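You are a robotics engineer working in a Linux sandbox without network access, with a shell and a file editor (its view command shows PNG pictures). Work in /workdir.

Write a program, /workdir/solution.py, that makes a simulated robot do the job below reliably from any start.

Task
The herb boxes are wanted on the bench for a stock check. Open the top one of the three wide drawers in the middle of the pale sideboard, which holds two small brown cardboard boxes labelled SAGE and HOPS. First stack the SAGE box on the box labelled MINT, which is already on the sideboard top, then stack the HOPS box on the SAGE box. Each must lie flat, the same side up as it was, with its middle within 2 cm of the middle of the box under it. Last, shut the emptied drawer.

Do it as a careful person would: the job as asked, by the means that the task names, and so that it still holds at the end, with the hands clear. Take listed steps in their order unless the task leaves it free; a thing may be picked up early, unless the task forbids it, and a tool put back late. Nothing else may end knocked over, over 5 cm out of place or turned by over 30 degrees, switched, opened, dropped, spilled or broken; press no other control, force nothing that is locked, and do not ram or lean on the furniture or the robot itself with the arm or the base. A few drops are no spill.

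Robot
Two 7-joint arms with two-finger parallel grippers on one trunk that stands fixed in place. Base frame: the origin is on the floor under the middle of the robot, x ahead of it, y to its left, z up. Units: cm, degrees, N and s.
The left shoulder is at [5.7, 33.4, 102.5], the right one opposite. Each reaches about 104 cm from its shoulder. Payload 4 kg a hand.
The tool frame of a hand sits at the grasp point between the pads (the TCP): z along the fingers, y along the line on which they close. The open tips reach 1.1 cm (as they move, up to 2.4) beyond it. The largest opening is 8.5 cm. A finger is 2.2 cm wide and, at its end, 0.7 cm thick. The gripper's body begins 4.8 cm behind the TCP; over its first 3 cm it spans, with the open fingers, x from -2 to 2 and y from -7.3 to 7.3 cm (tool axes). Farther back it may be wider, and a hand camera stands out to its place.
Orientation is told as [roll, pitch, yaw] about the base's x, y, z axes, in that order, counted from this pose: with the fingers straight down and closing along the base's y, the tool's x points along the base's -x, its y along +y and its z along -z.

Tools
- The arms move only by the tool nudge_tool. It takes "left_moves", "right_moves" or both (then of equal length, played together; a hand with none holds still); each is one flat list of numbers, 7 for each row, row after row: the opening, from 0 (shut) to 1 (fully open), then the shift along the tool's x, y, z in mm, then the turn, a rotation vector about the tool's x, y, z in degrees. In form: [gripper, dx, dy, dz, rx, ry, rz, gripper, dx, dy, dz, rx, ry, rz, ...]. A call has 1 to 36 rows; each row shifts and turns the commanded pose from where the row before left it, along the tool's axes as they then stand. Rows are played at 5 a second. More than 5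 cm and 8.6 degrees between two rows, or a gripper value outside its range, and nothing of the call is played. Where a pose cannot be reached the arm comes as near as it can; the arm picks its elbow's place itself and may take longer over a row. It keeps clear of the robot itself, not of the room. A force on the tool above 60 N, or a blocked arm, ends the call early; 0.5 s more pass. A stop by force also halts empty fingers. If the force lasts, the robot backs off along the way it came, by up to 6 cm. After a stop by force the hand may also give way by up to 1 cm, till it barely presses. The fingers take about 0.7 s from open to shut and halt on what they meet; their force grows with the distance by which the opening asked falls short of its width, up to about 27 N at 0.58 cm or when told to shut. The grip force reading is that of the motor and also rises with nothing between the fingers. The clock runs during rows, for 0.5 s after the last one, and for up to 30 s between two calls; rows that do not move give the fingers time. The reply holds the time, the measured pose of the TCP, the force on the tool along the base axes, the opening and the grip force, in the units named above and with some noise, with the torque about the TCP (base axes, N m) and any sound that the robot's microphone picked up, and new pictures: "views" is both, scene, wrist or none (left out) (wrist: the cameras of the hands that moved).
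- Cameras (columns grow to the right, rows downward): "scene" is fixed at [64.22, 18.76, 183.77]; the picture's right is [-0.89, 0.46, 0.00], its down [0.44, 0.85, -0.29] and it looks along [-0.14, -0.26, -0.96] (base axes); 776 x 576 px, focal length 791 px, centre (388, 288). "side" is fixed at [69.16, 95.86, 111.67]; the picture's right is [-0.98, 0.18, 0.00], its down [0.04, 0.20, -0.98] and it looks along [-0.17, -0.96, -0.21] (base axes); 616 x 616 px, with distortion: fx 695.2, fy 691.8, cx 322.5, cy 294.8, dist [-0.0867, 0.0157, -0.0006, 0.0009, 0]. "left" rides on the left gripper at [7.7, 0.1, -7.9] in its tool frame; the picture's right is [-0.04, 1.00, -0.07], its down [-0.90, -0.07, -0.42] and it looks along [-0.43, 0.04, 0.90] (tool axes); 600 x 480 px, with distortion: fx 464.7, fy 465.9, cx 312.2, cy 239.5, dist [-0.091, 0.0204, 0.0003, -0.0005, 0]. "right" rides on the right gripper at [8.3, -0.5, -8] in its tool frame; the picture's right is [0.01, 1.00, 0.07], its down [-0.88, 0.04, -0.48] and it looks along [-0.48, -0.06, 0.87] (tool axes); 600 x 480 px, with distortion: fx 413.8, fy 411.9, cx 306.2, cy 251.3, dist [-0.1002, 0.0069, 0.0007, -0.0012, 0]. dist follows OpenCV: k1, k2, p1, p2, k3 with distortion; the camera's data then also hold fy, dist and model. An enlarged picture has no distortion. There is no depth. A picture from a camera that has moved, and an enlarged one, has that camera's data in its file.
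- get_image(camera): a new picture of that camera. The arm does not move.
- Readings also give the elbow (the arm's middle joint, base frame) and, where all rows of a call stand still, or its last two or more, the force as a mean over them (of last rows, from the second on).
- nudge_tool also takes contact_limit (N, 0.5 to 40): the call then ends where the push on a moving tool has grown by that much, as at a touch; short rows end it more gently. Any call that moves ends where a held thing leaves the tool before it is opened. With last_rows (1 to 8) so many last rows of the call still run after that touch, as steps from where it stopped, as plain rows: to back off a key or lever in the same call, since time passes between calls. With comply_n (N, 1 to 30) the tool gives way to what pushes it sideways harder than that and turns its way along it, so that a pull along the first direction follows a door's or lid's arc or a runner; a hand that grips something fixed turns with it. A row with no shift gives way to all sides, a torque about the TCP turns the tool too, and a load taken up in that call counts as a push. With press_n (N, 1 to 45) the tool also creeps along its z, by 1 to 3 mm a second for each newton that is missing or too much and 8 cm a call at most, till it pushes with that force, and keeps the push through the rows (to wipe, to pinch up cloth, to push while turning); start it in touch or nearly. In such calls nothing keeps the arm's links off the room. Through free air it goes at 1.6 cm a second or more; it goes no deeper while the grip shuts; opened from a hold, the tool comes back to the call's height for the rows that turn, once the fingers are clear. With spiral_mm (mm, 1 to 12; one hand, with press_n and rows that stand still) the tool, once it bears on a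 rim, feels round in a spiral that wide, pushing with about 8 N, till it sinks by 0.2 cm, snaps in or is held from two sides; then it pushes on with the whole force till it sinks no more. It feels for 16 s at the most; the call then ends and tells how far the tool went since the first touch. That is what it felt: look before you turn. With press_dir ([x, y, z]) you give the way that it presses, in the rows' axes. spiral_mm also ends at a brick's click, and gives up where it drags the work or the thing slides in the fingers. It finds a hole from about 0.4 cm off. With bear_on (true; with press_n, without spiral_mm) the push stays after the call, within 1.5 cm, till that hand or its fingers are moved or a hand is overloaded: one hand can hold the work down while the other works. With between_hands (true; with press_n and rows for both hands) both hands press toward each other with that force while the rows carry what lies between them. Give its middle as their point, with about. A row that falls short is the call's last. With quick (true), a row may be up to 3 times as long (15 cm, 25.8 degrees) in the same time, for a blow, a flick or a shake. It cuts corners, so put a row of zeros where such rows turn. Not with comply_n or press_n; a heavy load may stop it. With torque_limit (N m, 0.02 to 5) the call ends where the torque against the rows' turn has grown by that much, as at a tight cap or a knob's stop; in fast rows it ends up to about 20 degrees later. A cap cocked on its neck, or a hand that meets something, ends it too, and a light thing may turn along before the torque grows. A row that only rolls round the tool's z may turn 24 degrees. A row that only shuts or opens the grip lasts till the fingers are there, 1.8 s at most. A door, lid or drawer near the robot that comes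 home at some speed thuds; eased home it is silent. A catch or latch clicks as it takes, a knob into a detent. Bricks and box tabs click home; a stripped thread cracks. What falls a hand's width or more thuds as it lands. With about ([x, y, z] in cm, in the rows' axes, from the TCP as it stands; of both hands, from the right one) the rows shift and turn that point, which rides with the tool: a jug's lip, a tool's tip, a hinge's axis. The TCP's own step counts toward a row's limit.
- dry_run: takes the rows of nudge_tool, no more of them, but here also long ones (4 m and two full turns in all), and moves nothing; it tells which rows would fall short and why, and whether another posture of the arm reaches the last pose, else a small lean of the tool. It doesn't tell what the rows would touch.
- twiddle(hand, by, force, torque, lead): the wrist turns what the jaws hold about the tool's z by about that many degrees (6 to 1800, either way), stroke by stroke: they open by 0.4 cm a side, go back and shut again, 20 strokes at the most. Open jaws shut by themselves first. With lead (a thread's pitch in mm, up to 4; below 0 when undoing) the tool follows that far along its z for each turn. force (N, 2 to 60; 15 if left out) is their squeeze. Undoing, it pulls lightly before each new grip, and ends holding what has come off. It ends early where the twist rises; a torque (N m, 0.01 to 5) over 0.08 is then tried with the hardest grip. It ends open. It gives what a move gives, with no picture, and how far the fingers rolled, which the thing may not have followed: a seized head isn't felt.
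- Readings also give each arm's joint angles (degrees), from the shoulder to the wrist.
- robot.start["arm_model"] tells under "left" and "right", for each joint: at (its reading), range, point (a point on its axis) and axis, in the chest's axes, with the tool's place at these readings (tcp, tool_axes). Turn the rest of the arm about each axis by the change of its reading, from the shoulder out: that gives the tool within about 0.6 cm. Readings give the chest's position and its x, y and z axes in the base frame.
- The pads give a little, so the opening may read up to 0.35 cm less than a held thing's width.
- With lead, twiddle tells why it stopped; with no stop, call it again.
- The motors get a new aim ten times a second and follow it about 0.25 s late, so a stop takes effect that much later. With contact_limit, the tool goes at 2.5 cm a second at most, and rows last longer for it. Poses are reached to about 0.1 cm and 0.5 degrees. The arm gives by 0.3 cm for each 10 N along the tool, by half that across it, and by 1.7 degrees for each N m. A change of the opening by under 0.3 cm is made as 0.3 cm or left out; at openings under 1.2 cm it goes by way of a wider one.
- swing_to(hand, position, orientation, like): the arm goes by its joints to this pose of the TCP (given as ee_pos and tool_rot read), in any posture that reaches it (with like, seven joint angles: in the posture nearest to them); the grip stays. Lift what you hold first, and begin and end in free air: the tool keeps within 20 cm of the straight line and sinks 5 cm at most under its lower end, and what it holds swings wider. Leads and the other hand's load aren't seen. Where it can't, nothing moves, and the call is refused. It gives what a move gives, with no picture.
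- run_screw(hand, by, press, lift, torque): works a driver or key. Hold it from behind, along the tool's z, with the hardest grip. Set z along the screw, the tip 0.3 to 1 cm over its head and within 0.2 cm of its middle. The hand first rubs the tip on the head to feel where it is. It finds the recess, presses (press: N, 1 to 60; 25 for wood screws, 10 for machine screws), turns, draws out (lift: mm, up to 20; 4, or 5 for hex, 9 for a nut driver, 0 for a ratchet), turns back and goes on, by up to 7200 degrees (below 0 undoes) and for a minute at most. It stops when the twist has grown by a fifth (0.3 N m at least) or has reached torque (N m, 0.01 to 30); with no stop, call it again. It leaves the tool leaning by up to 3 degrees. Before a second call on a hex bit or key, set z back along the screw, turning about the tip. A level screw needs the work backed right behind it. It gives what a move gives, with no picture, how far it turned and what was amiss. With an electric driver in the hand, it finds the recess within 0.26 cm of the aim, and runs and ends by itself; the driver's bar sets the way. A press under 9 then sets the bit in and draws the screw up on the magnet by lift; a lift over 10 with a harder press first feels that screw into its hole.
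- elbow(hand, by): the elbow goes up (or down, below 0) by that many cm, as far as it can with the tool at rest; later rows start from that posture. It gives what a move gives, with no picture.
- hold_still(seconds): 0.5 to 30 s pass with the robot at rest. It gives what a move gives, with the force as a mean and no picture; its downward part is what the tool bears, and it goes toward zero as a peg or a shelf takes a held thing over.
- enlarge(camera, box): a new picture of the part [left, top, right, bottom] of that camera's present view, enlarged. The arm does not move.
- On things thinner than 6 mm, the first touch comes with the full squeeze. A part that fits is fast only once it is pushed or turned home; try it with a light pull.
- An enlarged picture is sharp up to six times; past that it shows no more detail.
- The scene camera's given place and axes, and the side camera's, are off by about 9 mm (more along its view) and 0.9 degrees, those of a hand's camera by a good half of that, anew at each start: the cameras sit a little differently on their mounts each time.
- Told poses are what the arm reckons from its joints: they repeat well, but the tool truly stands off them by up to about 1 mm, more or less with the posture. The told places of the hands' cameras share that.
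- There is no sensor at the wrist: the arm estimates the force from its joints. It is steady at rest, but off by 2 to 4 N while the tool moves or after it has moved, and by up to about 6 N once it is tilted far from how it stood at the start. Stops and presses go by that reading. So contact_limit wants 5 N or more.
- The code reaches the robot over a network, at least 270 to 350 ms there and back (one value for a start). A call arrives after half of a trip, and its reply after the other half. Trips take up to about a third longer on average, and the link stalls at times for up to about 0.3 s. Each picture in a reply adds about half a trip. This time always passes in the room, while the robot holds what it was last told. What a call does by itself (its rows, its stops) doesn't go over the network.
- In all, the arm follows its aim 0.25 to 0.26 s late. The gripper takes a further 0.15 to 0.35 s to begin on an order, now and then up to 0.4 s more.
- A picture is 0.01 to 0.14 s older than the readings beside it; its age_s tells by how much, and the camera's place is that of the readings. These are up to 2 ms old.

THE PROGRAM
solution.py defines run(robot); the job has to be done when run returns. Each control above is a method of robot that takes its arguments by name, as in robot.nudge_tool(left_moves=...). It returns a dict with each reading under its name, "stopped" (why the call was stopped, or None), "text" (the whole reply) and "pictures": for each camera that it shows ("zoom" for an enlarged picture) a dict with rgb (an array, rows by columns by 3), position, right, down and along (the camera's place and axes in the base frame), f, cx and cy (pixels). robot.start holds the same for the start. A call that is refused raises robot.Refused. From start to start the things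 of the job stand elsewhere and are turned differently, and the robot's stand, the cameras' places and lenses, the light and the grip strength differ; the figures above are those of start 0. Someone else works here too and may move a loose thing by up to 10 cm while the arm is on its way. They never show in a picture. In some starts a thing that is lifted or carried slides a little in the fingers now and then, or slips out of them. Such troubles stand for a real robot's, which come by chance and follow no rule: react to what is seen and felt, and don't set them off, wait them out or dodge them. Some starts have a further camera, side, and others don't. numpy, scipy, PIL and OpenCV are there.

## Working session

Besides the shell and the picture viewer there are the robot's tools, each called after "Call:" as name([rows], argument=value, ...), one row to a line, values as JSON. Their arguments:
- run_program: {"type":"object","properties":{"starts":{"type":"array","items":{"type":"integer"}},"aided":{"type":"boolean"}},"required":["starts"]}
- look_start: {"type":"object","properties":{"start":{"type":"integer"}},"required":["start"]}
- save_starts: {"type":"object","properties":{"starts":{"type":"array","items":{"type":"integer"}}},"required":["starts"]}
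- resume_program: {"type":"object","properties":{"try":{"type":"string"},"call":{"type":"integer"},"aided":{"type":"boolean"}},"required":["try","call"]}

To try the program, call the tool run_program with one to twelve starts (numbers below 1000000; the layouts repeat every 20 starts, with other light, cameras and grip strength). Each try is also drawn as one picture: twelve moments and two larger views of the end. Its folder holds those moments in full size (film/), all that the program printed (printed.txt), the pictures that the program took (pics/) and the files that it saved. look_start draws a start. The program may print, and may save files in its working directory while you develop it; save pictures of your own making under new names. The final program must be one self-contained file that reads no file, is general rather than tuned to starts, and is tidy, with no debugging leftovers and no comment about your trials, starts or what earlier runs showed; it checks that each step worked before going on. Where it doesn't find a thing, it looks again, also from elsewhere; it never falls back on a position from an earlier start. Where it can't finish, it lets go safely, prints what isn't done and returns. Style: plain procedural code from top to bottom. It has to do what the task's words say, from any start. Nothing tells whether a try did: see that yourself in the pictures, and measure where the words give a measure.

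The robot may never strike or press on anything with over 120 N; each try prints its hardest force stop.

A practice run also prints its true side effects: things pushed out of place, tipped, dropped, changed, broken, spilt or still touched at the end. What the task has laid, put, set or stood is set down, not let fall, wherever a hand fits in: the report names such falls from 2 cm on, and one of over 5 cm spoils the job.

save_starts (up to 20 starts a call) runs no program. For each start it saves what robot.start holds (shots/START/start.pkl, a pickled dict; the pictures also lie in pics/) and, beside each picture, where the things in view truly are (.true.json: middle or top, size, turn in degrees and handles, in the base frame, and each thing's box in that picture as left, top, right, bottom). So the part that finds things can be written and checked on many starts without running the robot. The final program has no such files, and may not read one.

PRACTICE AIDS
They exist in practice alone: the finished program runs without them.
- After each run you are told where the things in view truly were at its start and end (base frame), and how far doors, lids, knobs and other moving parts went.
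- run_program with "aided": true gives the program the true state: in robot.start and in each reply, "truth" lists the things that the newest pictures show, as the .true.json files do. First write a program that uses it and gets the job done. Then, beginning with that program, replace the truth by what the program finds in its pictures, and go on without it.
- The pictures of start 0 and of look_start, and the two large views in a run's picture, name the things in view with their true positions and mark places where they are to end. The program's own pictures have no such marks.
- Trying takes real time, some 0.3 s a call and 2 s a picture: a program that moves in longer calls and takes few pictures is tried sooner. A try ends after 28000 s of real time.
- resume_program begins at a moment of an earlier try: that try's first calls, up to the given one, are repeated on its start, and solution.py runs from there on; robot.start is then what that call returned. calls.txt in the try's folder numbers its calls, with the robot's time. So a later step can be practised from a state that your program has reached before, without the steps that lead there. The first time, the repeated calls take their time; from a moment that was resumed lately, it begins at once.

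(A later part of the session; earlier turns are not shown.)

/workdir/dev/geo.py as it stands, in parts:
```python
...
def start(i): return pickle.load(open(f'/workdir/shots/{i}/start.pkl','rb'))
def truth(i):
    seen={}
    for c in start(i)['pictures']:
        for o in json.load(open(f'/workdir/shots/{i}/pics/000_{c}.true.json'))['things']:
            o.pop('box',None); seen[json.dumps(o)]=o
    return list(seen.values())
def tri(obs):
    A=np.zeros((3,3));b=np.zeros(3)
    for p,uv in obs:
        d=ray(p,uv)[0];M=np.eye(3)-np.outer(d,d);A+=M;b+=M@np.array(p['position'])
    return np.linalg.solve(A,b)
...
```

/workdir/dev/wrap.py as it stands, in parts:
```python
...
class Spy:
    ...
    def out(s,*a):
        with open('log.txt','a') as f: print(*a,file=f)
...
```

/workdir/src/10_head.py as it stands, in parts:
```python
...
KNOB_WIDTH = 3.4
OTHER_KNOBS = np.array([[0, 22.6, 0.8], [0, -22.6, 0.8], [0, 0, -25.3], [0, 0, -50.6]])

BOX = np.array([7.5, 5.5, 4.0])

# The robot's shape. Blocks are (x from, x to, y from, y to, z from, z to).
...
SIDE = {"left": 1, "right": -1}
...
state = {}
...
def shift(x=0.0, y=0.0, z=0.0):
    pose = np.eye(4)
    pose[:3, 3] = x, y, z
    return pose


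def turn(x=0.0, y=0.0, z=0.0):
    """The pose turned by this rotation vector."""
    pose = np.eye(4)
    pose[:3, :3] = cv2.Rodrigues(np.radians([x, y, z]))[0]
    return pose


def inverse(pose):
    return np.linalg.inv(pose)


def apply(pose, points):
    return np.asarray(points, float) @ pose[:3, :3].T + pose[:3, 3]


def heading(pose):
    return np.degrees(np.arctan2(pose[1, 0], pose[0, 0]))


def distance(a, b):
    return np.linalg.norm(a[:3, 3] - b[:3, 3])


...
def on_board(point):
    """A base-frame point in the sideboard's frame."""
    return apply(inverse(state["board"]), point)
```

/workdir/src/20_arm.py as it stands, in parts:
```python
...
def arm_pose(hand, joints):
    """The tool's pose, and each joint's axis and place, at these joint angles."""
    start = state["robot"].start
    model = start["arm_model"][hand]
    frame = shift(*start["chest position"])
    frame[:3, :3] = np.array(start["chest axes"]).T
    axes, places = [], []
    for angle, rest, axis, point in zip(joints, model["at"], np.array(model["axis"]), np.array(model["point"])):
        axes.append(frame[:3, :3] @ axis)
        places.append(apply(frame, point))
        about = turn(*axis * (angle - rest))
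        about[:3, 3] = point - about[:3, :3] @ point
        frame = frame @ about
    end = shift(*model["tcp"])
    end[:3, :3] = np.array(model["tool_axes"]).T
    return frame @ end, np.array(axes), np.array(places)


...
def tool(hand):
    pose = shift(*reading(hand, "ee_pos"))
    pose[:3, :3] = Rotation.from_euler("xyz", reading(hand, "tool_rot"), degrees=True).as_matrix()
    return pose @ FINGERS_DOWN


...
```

View /workdir/pics/a.png

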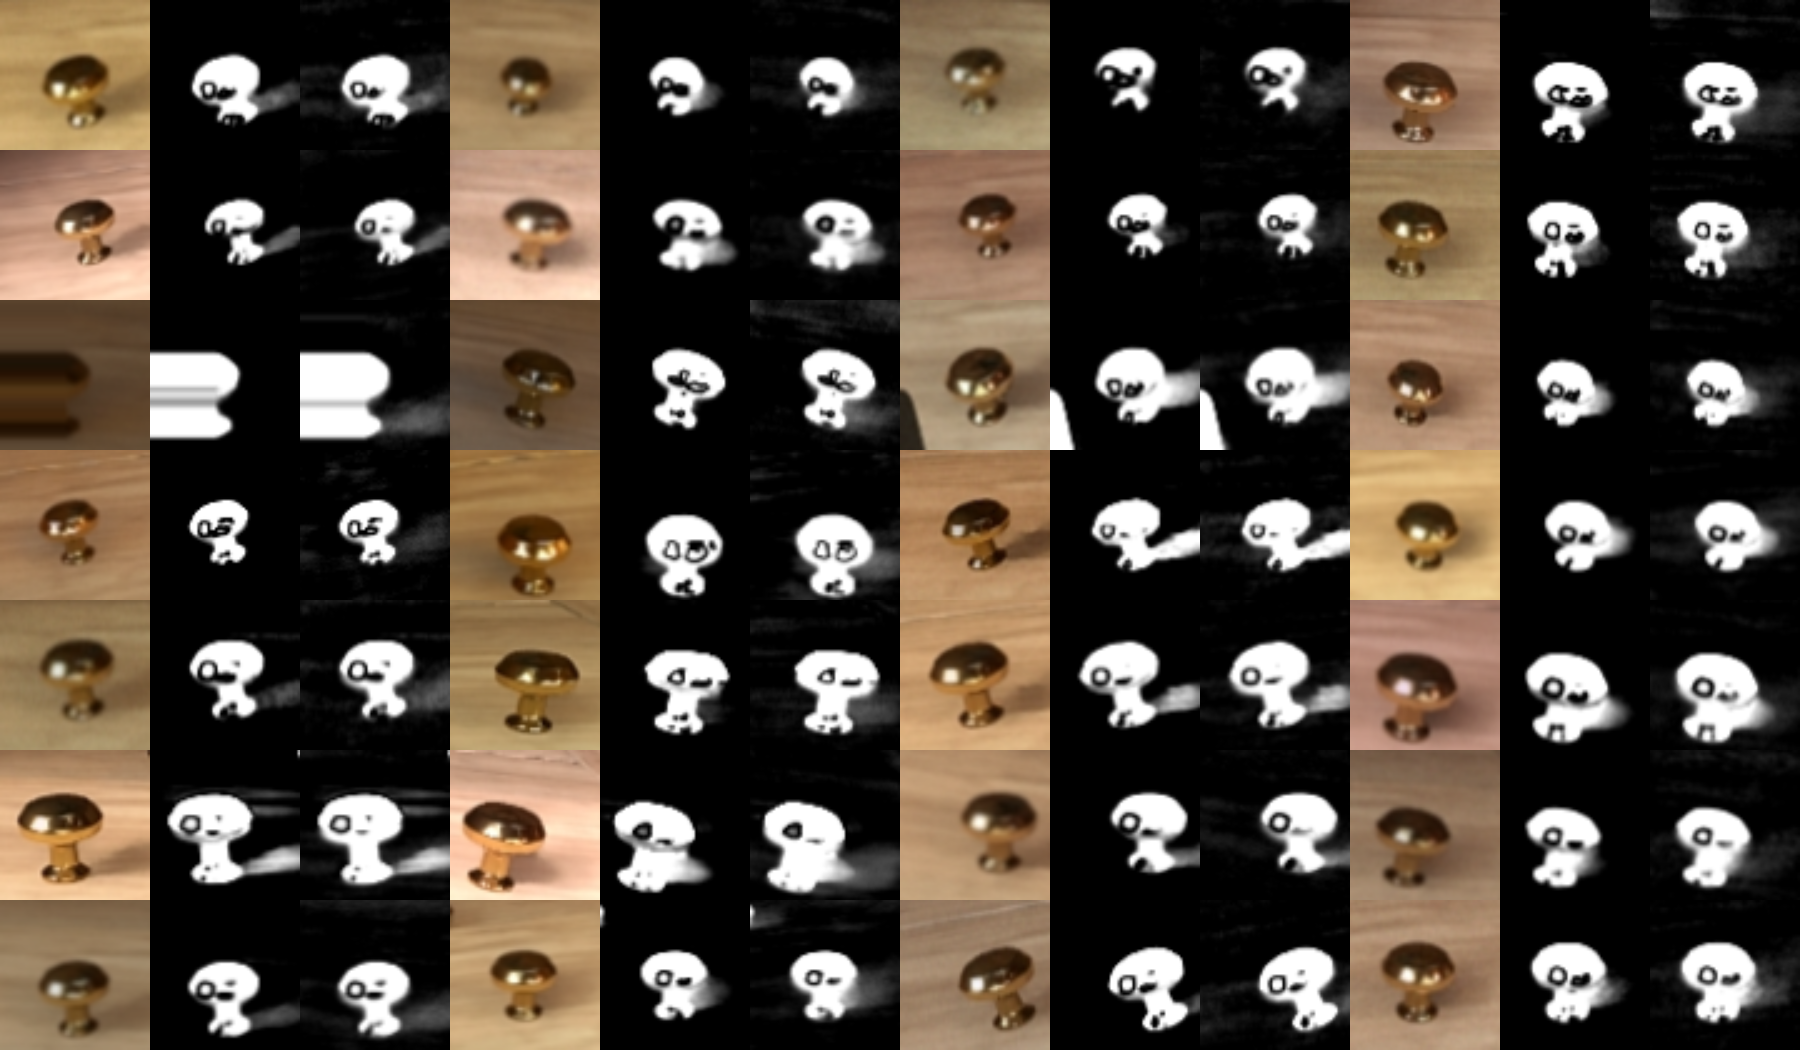

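```bash
cd /workdir; python3 - <<'E'
s=open('src/10_head.py').read()
t=open('dev/tpl.txt').read().replace('\n        ................................"""','"""')
s=s.replace("BOX = np.array([7.5, 5.5, 4.0])\n","# A herb box, and the print on its label at one character a millimetre.\nBOX = np.array([7.5, 5.5, 4.0])\nLABEL = (6.0, 3.3)\n"+t)
open('src/10_head.py','w').write(s)
E
cat > src/30_see.py <<'E'
# ---------------------------------------------------------------- pictures

def as_view(hand, picture):
    told = shift(*picture["position"])
    told[:3, :3] = np.array([picture["right"], picture["down"], picture["along"]]).T
    return {"hand": hand, "told": told, "rgb": picture["rgb"], "log": np.log(picture["rgb"].astype(np.float32) + 10),
            "focal": np.array([picture["f"], picture.get("fy", picture["f"])]),
            "centre": np.array([picture["cx"], picture["cy"]]) - 0.5, "dist": picture.get("dist", np.zeros(5))}


def camera(view):
    """The camera's pose, with the measured error of its mount taken out."""
    return view["told"] @ state["mount"][view["hand"]]


def project(view, points):
    """Pixel places and depths of base-frame points. Points far outside the view get the pixel -1000."""
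    seen = apply(inverse(camera(view)), points)
    depth = np.maximum(seen[..., 2], 0.1)
    x, y = seen[..., 0] / depth, seen[..., 1] / depth
    k1, k2, p1, p2, k3 = view["dist"]
    r2 = x * x + y * y
    radial = 1 + r2 * (k1 + r2 * (k2 + r2 * k3))
    bent = np.stack([x * radial + 2 * p1 * x * y + p2 * (r2 + 2 * x * x),
                     y * radial + 2 * p2 * x * y + p1 * (r2 + 2 * y * y)], axis=-1)
    return np.where((r2 < 1.8)[..., None], bent * view["focal"] + view["centre"], -1000), depth


def in_picture(view, pixels, margin=0):
    return np.all((pixels >= margin) & (pixels <= np.array(view["rgb"].shape[1::-1]) - 1 - margin), axis=-1)


def sample(image, pixels):
    """The image's values at these pixel places."""
    flat = pixels.reshape(-1, 2).astype(np.float32)
    padded = np.resize(flat, (len(flat) // 1000 + 1, 1000, 2))
    values = cv2.remap(image, padded, None, cv2.INTER_LINEAR, borderMode=cv2.BORDER_REPLICATE)
    return values.reshape(-1, *image.shape[2:])[:len(flat)].reshape(*pixels.shape[:-1], *image.shape[2:])


def blur(image, sigma):
    return cv2.GaussianBlur(image, (0, 0), float(sigma))


def look(hand):
    return as_view(hand, state["robot"].get_image(camera=hand)["pictures"][hand])


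def look_closely(hand, point, radius=7.0):
    """An enlarged picture of what lies round the point; the whole picture if that is out of view."""
    view = dict(state["lens"][hand], told=tool(hand) @ state["bracket"][hand])
    pixel, depth = project(view, point)
    if not in_picture(view, pixel, 10):
        return look(hand)
    half = max(40.0, radius * view["focal"][0] / depth)
    box = np.clip([pixel - half, pixel + half], 0, view["rgb"].shape[1::-1]).astype(int)
    return as_view(hand, state["robot"].enlarge(camera=hand, box=box.ravel().tolist())["pictures"]["zoom"])


def grid(*axes):
    return np.stack(np.meshgrid(*axes, indexing="ij"), axis=-1)


# ---------------------------------------------------------------- finding knobs

def knob_evidence(view, points):
    """For each point, how much the picture shows a knob-sized spot on plain ground there (0 to 1)."""
    radii = 4 * 1.3 ** np.arange(9)
    if "spots" not in view:
        ground = np.log(cv2.medianBlur(np.ascontiguousarray(view["rgb"]), 101).astype(np.float32) + 10)
        odd = np.clip((np.abs(blur(view["log"], 0.7) - ground).max(axis=2) - 0.22) / 0.35, 0, 1)
        view["spots"] = np.array([np.maximum(blur(odd, 0.6 * r) - 1.3 * blur(odd, 1.8 * r), 0) * 2 for r in radii])
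    pixels, depth = project(view, points)
    size = np.interp(view["focal"][0] * KNOB_WIDTH / 2 / depth, radii, np.arange(len(radii)))
    return ndimage.map_coordinates(view["spots"], [size, pixels[..., 1], pixels[..., 0]], order=1)


def guess_sideboard(views):
    """The sideboard's pose and the drawer's opening that put the five knobs on the most knob-like spots."""
    corner, cell = np.array([25.0, -65.0, 10.0]), 0.8
    points = corner + cell * grid(range(95), range(163), range(90))
    evidence = sum(knob_evidence(view, points) for view in views)
    peaks = np.argwhere((evidence == ndimage.maximum_filter(evidence, 5)) & (evidence > 0.3 * evidence.max()))
    peaks = peaks[np.argsort(-evidence[tuple(peaks.T)])[:60]]
    tops = (corner + cell * (peaks[:, None] + grid(*[(-1, 0, 1)] * 3).reshape(-1, 3))).reshape(-1, 3)
    best = (0, None, None)
    for yaw, opening in itertools.product(np.arange(-20, 21, 1.5), np.arange(0, 25, 0.7)):
        offsets = apply(turn(z=yaw), np.r_[[[0, 0, 0]], OTHER_KNOBS + [opening, 0, 0]])
        cells = (tops[:, None] + offsets - corner) / cell
        scores = np.sqrt(ndimage.map_coordinates(evidence, cells.transpose(2, 0, 1), order=1)).sum(axis=1)
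        if len(scores) and scores.max() > best[0]:
            best = scores.max(), shift(*tops[scores.argmax()]) @ turn(z=yaw) @ shift(opening), opening
    return best[1:]


def knob_pixel(view, point, reach=1.3):
    """Where the middle of the knob's head near this point lies in the picture, by its outline; or None."""
    sight = state["board"][:3, :3].T @ (point - camera(view)[:3, 3])
    radii = np.array([0.9, KNOB_WIDTH / 2, KNOB_WIDTH / 2])
    across = np.linalg.svd([sight / radii])[2][1:]
    angles = np.linspace(0, 2 * np.pi, 40, endpoint=False)
    outline = point + (np.c_[np.cos(angles), np.sin(angles)] @ across * radii) @ state["board"][:3, :3].T
    middle, depth = project(view, point)
    scale = view["focal"][0] / depth
    if not in_picture(view, middle, 2.2 * scale):
        return None
    rim = project(view, outline)[0] - middle
    outward = rim / np.linalg.norm(rim, axis=1)[:, None] * max(1.2, 0.12 * scale)
    tried = middle + grid(*[np.linspace(-reach, reach, 61) * scale] * 2).reshape(-1, 1, 2)
    blue = blur(view["log"][..., 2], max(0.6, 0.04 * scale))
    step = sample(blue, tried + rim + outward) - sample(blue, tried + rim - outward)
    scores = np.tanh(np.maximum(step, -0.5 * step) / 0.25).mean(axis=1)
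    return tried[scores.argmax(), 0] if scores.max() > 0.5 else None


def knob_places(board, opening):
    return apply(board, np.r_[[[-opening, 0, 0]], OTHER_KNOBS])


def fit_sideboard(views):
    """Refines the sideboard's pose and the drawer's opening; tells whether enough knobs agree with them."""
    board, opening = state["board"], state["open"]
    found = [(view, index, knob_pixel(view, point))
             for view in views for index, point in enumerate(knob_places(board, opening))]
    found = [sighting for sighting in found if sighting[2] is not None]
    if len(found) < 6:
        return False

    def misses(change):
        knobs = knob_places(board @ shift(*change[:3]) @ turn(z=change[3]), opening + change[4])
        return np.concatenate([miss(view, knobs[index], pixel) for view, index, pixel in found])

    fit = least_squares(misses, np.zeros(5), loss="soft_l1", f_scale=0.25)
    state["board"], state["open"] = board @ shift(*fit.x[:3]) @ turn(z=fit.x[3]), opening + fit.x[4]
    agreeing = [index for (_, index, _), off in zip(found, fit.fun.reshape(-1, 2)) if np.linalg.norm(off) < 1.2]
    return agreeing.count(0) >= 2 and len(set(agreeing)) >= 4 and len(agreeing) >= 6


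def miss(view, point, pixel):
    """By how many cm the pixel's line of sight passes the point."""
    expected, depth = project(view, point)
    return (pixel - expected) * depth / view["focal"]


# ---------------------------------------------------------------- reading labels

def label_points():
    """A millimetre grid on the labelled face, rows from the lettering's top down, in the box's frame."""
    return grid((24.5 - np.arange(50)) / 10, (np.arange(70) - 34.5) / 10, [BOX[2] / 2])[:, :, 0][..., [1, 0, 2]]


def label_layers(name):
    """How much paper and how much ink there is at each of the label points."""
    paper = np.clip((np.array(LABEL) / 2 - np.abs(label_points()[..., :2])) * 10 + 0.5, 0, 1).prod(axis=2)
    ink = np.zeros_like(paper)
    for art, top, left in (LETTERING[name], 15, 11), (SMALL_PRINT, 30, 19):
        shades = np.array([[".:+#".index(mark) / 3 for mark in line] for line in art.split()])
        ink[top:top + len(shades), left:left + shades.shape[1]] = shades
    return paper.astype(np.float32), ink.astype(np.float32)


def detail(image, fine, coarse):
    return blur(image, fine) - blur(image, coarse)


def likeness(a, b):
    a, b = a - a.mean(), b - b.mean()
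    return float((a * b).sum() / (np.linalg.norm(a) * np.linalg.norm(b) + 1e-9))


def label_brightness(view, point):
    """The picture's green and blue, in which paper stands out from card, smoothed to the label grid."""
    scale = view["focal"][0] / max(project(view, point)[1], 8.0)
    return blur(view["log"][..., 1:].mean(axis=2), max(0.3, 0.04 * scale))


def spot_labels(view, area, height, names):
    """Rough poses of boxes whose level labels show in this area (x from, x to, y from, y to) at this height."""
    middle = state["board"] @ shift(np.mean(area[:2]), np.mean(area[2:]), height)
    half = np.hypot(area[1] - area[0], area[3] - area[2]) / 2 + 4.5
    ticks = np.arange(-half, half, 0.2)
    plane = grid(-ticks, ticks, [0.0])[:, :, 0][..., [1, 0, 2]]
    centres = (plane[12:-12, 17:-17] + 0.0)
    image = label_brightness(view, middle[:3, 3])
    patterns = {}
    for name in names:
        paper, ink = label_layers(name)
        patterns[name] = detail(cv2.resize(0.5 * paper - ink, (35, 25), interpolation=cv2.INTER_AREA), 0.8, 3)
    guesses = []
    for yaw in range(0, 360, 8):
        frame = middle @ turn(z=yaw)
        flat = detail(sample(image, project(view, apply(frame, plane))[0]), 0.8, 3)
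        place = on_board(apply(frame, centres))
        allowed = np.all((place[..., :2] > area[0::2]) & (place[..., :2] < area[1::2]), axis=-1)
        allowed &= cv2.blur(flat * flat, (35, 25))[12:-12, 17:-17] > 0.01**2
        for name, pattern in patterns.items():
            scores = cv2.matchTemplate(flat, pattern, cv2.TM_CCOEFF_NORMED) * allowed
            peak = np.unravel_index(scores.argmax(), scores.shape)
            guesses.append((scores[peak], name, frame @ shift(*centres[peak]) @ shift(z=-BOX[2] / 2)))
    kept = []
    for score, name, pose in sorted(guesses, key=lambda guess: -guess[0]):
        same = [other for other_name, other in kept if other_name == name]
        if score > 0.4 and len(same) < 3 and all(distance(pose, other) > 3 for other in same):
            kept.append((name, pose))
    return kept


def read_label(view, name, guess):
    """The pose of the named box, by aligning its label near the guess; None if the label there isn't this one."""
    points = label_points()
    paper, ink = label_layers(name)
    image = label_brightness(view, guess[:3, 3])
    face = shift(z=BOX[2] / 2)

    def moved(change):
        return guess @ face @ shift(*change[:3]) @ turn(*change[3:] * 10) @ inverse(face)

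    def patch(change):
        return sample(image, project(view, apply(moved(change), points))[0])

    change = np.zeros(6)
    for fine, coarse, firmness in (2.5, 8, 0.1), (1.2, 5, 0.03), (0.7, 4, 0.015):
        layers = np.linalg.qr(np.c_[detail(paper, fine, coarse).ravel(), detail(ink, fine, coarse).ravel()])[0]

        def unexplained(change):
            seen = detail(patch(change), fine, coarse).ravel()
            seen = seen / (np.linalg.norm(seen) + 1e-6)
            return np.r_[seen - layers @ (layers.T @ seen), firmness * change[2:5]]

        def slopes(change):
            return np.array([unexplained(change + d) - unexplained(change - d) for d in np.eye(6) * 0.02]).T / 0.04

        fit = least_squares(unexplained, change, slopes, max_nfev=15)
        change = fit.x
    word = np.s_[13:29, 9:61]
    seen = -detail(patch(change), 0.7, 2.5)[word]
    match = {other: likeness(seen, detail(label_layers(other)[1], 0.9, 2.5)[word]) for other in LETTERING}
    state["last"] = (2 * fit.cost, match)  # DEV
    if match[name] > 0.6 and match[name] == max(match.values()) and fit.cost < 0.3:
        return moved(change)
    return None


def find_labels(view, area, height, names):
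    """The poses of those of the named boxes that lie label up in this area with their tops near this height."""
    found = {}
    for name, guess in spot_labels(view, area, height, names):
        if name not in found and (pose := read_label(view, name, guess)) is not None:
            found[name] = pose
    return found


E
cat > dev/t1.py <<'E'
import sys,time; sys.path.insert(0,'dev')
import geo
exec(open('src/10_head.py').read()+open('src/20_arm.py').read()+open('src/30_see.py').read())
np.set_printoptions(precision=2,suppress=True,linewidth=200)
state['mount']={h:np.eye(4) for h in SIDE}
def trueboard(T):
    d=[o for o in T if o['name']=='top sideboard drawer'][0]
    v=np.array(d['centre'])-d['handles'][0]; yaw=np.degrees(np.arctan2(v[1],v[0]))
    return shift(*d['handles'][0])@turn(z=yaw)@shift(d['now']),d['now']
K=[[] for _ in range(5)]
for i in range(40):
    s=geo.start(i);B,now=trueboard(geo.truth(i));t=time.time()
    views=[as_view(h,s['pictures'][h]) for h in SIDE]
    state['board'],state['open']=guess_sideboard(views)
    e0=inverse(B)@state['board'];o0=state['open']-now
    ok=fit_sideboard(views);e=inverse(B)@state['board']
    print(i,ok,e0[:3,3],round(heading(e0),1),round(o0,1),'->',e[:3,3],round(heading(e),1),round(state['open']-now,1),round(time.time()-t,1))
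    for k,P in enumerate(knob_places(B,now)):
        px=[knob_pixel(v,P) for v in views]
        if all(p is not None for p in px): K[k].append(apply(inverse(B),geo.tri([(s['pictures'][h],p+.5) for h,p in zip(SIDE,px)]))+[now*(k==0),0,0])
for k in K: print(len(k),np.median(k,0),np.std(k,0))
E
python3 dev/t1.py
```

```text
0 True [0.19 0.8  0.2 ] 0.2 0.0 -> [-0.13  0.19  0.29] -0.0 -0.2 1.2
1 True [-0.12  0.5  -0.2 ] 0.2 -0.5 -> [-0.29  0.28  0.38] 0.1 -0.1 1.1
2 True [ 0.21  0.39 -0.8 ] 2.3 0.0 -> [-0.17  0.56 -0.24] -0.0 -0.1 1.1
3 True [0.04 0.14 1.  ] -0.2 0.4 -> [-0.28  0.28  0.96] -0.9 0.1 1.1
4 False [-0.35 -0.03  0.8 ] -0.5 -0.5 -> [-1.02 -0.    2.42] -0.2 0.1 1.2
5 True [-0.23  0.81 -0.2 ] -0.1 -0.1 -> [-0.79  0.33  0.  ] 0.6 0.1 1.0
6 True [ 0.38 -0.23  0.4 ] 2.0 0.0 -> [-0.42 -0.08  1.6 ] 1.7 -0.1 1.2
7 True [ 1.78  0.43 -0.9 ] 1.8 0.5 -> [ 1.05  0.17 -0.92] 1.5 0.2 1.1
8 True [ 0.51  0.54 -0.7 ] -1.2 -0.1 -> [-0.43  0.25  0.48] 0.3 -0.0 1.2
9 True [0.42 0.39 0.5 ] -0.9 0.1 -> [-0.44  0.1   1.75] 0.7 -0.2 1.1
10 True [ 0.57 -0.72 -0.5 ] 1.5 -0.1 -> [ 0.28 -0.68 -0.54] 0.5 0.1 1.1
11 True [-0.41  0.06  0.  ] -1.2 0.0 -> [-0.62 -0.19 -0.58] 0.4 -0.3 1.1
12 True [ 0.29 -0.18 -0.2 ] 0.3 -0.8 -> [ 0.29  0.01 -0.03] -0.3 0.2 1.1
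13 True [-0.29  0.02 -1.  ] 0.7 -1.2 -> [-0.12  0.03 -1.37] 0.2 -0.2 1.1
14 True [ 1.39 -0.21 -0.9 ] 0.9 0.7 -> [ 0.8  -0.21 -0.74] 1.0 0.4 1.1
15 True [0.55 0.47 0.7 ] 0.6 0.5 -> [-0.29  0.25  1.27] 0.6 0.1 1.0
16 True [ 1.3  0.  -2.4] -0.3 0.0 -> [ 0.41  0.27 -1.8 ] -0.0 -0.2 1.1
17 True [-0.19 -0.1   1.1 ] -1.0 0.2 -> [-0.96 -0.45  1.7 ] 0.0 -0.0 1.0
18 True [ 2.  -0.1 -1.4] 1.0 0.0 -> [ 0.61 -0.17 -0.59] -0.1 -0.1 1.0
19 True [-0.01 -0.4   0.4 ] 0.5 0.0 -> [-1.1  -0.46  1.18] -0.5 -0.1 1.0
20 True [ 1.    0.01 -0.6 ] 0.2 0.0 -> [-0.1   0.12 -0.11] 0.3 -0.1 1.0
21 True [ 0.58  0.36 -1.  ] -1.3 0.2 -> [ 0.05  0.1  -0.86] -1.3 0.0 1.0
22 True [ 1.01  0.37 -0.8 ] 2.3 0.0 -> [-0.08 -0.26 -0.03] 0.4 -0.1 1.0
23 True [0.04 0.14 0.2 ] -0.2 0.4 -> [-0.9  -0.01  0.41] -1.0 -0.5 1.0
24 True [ 1.94  0.42 -3.2 ] 2.5 0.2 -> [ 1.14  0.36 -2.6 ] 1.2 -0.0 1.0
25 True [ 0.49 -0.07 -0.2 ] -0.1 -0.1 -> [-0.21  0.24  0.69] -0.1 0.2 1.0
26 True [ 1.26  0.59 -2.  ] -1.3 0.0 -> [ 0.74  0.18 -1.94] -1.5 0.0 1.0
27 True [ 0.98  0.25 -0.9 ] 0.3 0.5 -> [ 0.41 -0.03 -0.22] -0.2 0.1 1.0
28 True [ 0.55 -0.15  0.1 ] 0.3 -0.1 -> [-0.09  0.    0.7 ] -0.3 -0.1 1.0
29 True [0.43 0.4  0.5 ] 1.0 0.1 -> [-0.07  0.13  0.8 ] 0.4 0.1 1.0
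30 True [ 1.29  0.21 -1.3 ] 1.1 -0.1 -> [ 0.92 -0.07 -0.49] 0.8 0.1 1.0
31 True [-0.41  0.06  0.8 ] -1.2 0.0 -> [-1.02 -0.21  1.2 ] -0.6 0.1 1.0
32 False [ 1.    0.46 -0.2 ] -1.2 -0.1 -> [ 0.96 -0.01 -0.63] -1.9 0.7 1.0
33 True [ 0.26 -0.54 -0.2 ] 2.2 0.2 -> [ 0.09 -0.56 -0.44] 1.0 0.1 1.0
34 True [-0.18  0.43  0.7 ] 1.3 -0.0 -> [-0.67 -0.01  0.6 ] 1.6 -0.1 1.0
35 True [ 0.65  0.5  -0.1 ] 0.6 -0.2 -> [ 0.3  -0.22 -0.16] -0.4 0.0 1.0
36 True [ 0.51  0.06 -1.6 ] -0.3 0.0 -> [-0.16  0.08 -1.  ] -0.2 -0.2 1.1
37 True [ 0.89 -0.54 -1.3 ] 0.5 -1.2 -> [ 0.37 -0.35 -0.66] -0.1 -0.0 1.0
38 True [ 0.4  0.7 -0.6] -0.5 0.0 -> [-0.31  0.34 -0.49] 0.0 -0.2 1.0
39 True [ 0.81  0.37 -1.2 ] 0.5 0.0 -> [-0.19 -0.08 -0.98] 0.2 -0.2 1.0
38 [ 0.02  0.05 -0.12] [0.54 0.29 0.92]
7 [ 0.04 22.85 -0.15] [0.81 0.22 0.7 ]
8 [ -0.2  -22.45   0.58] [0.64 0.52 1.27]
40 [ -0.16   0.02 -25.62] [0.68 0.29 1.67]
40 [ -0.     0.02 -51.17] [0.85 0.32 2.72]
```

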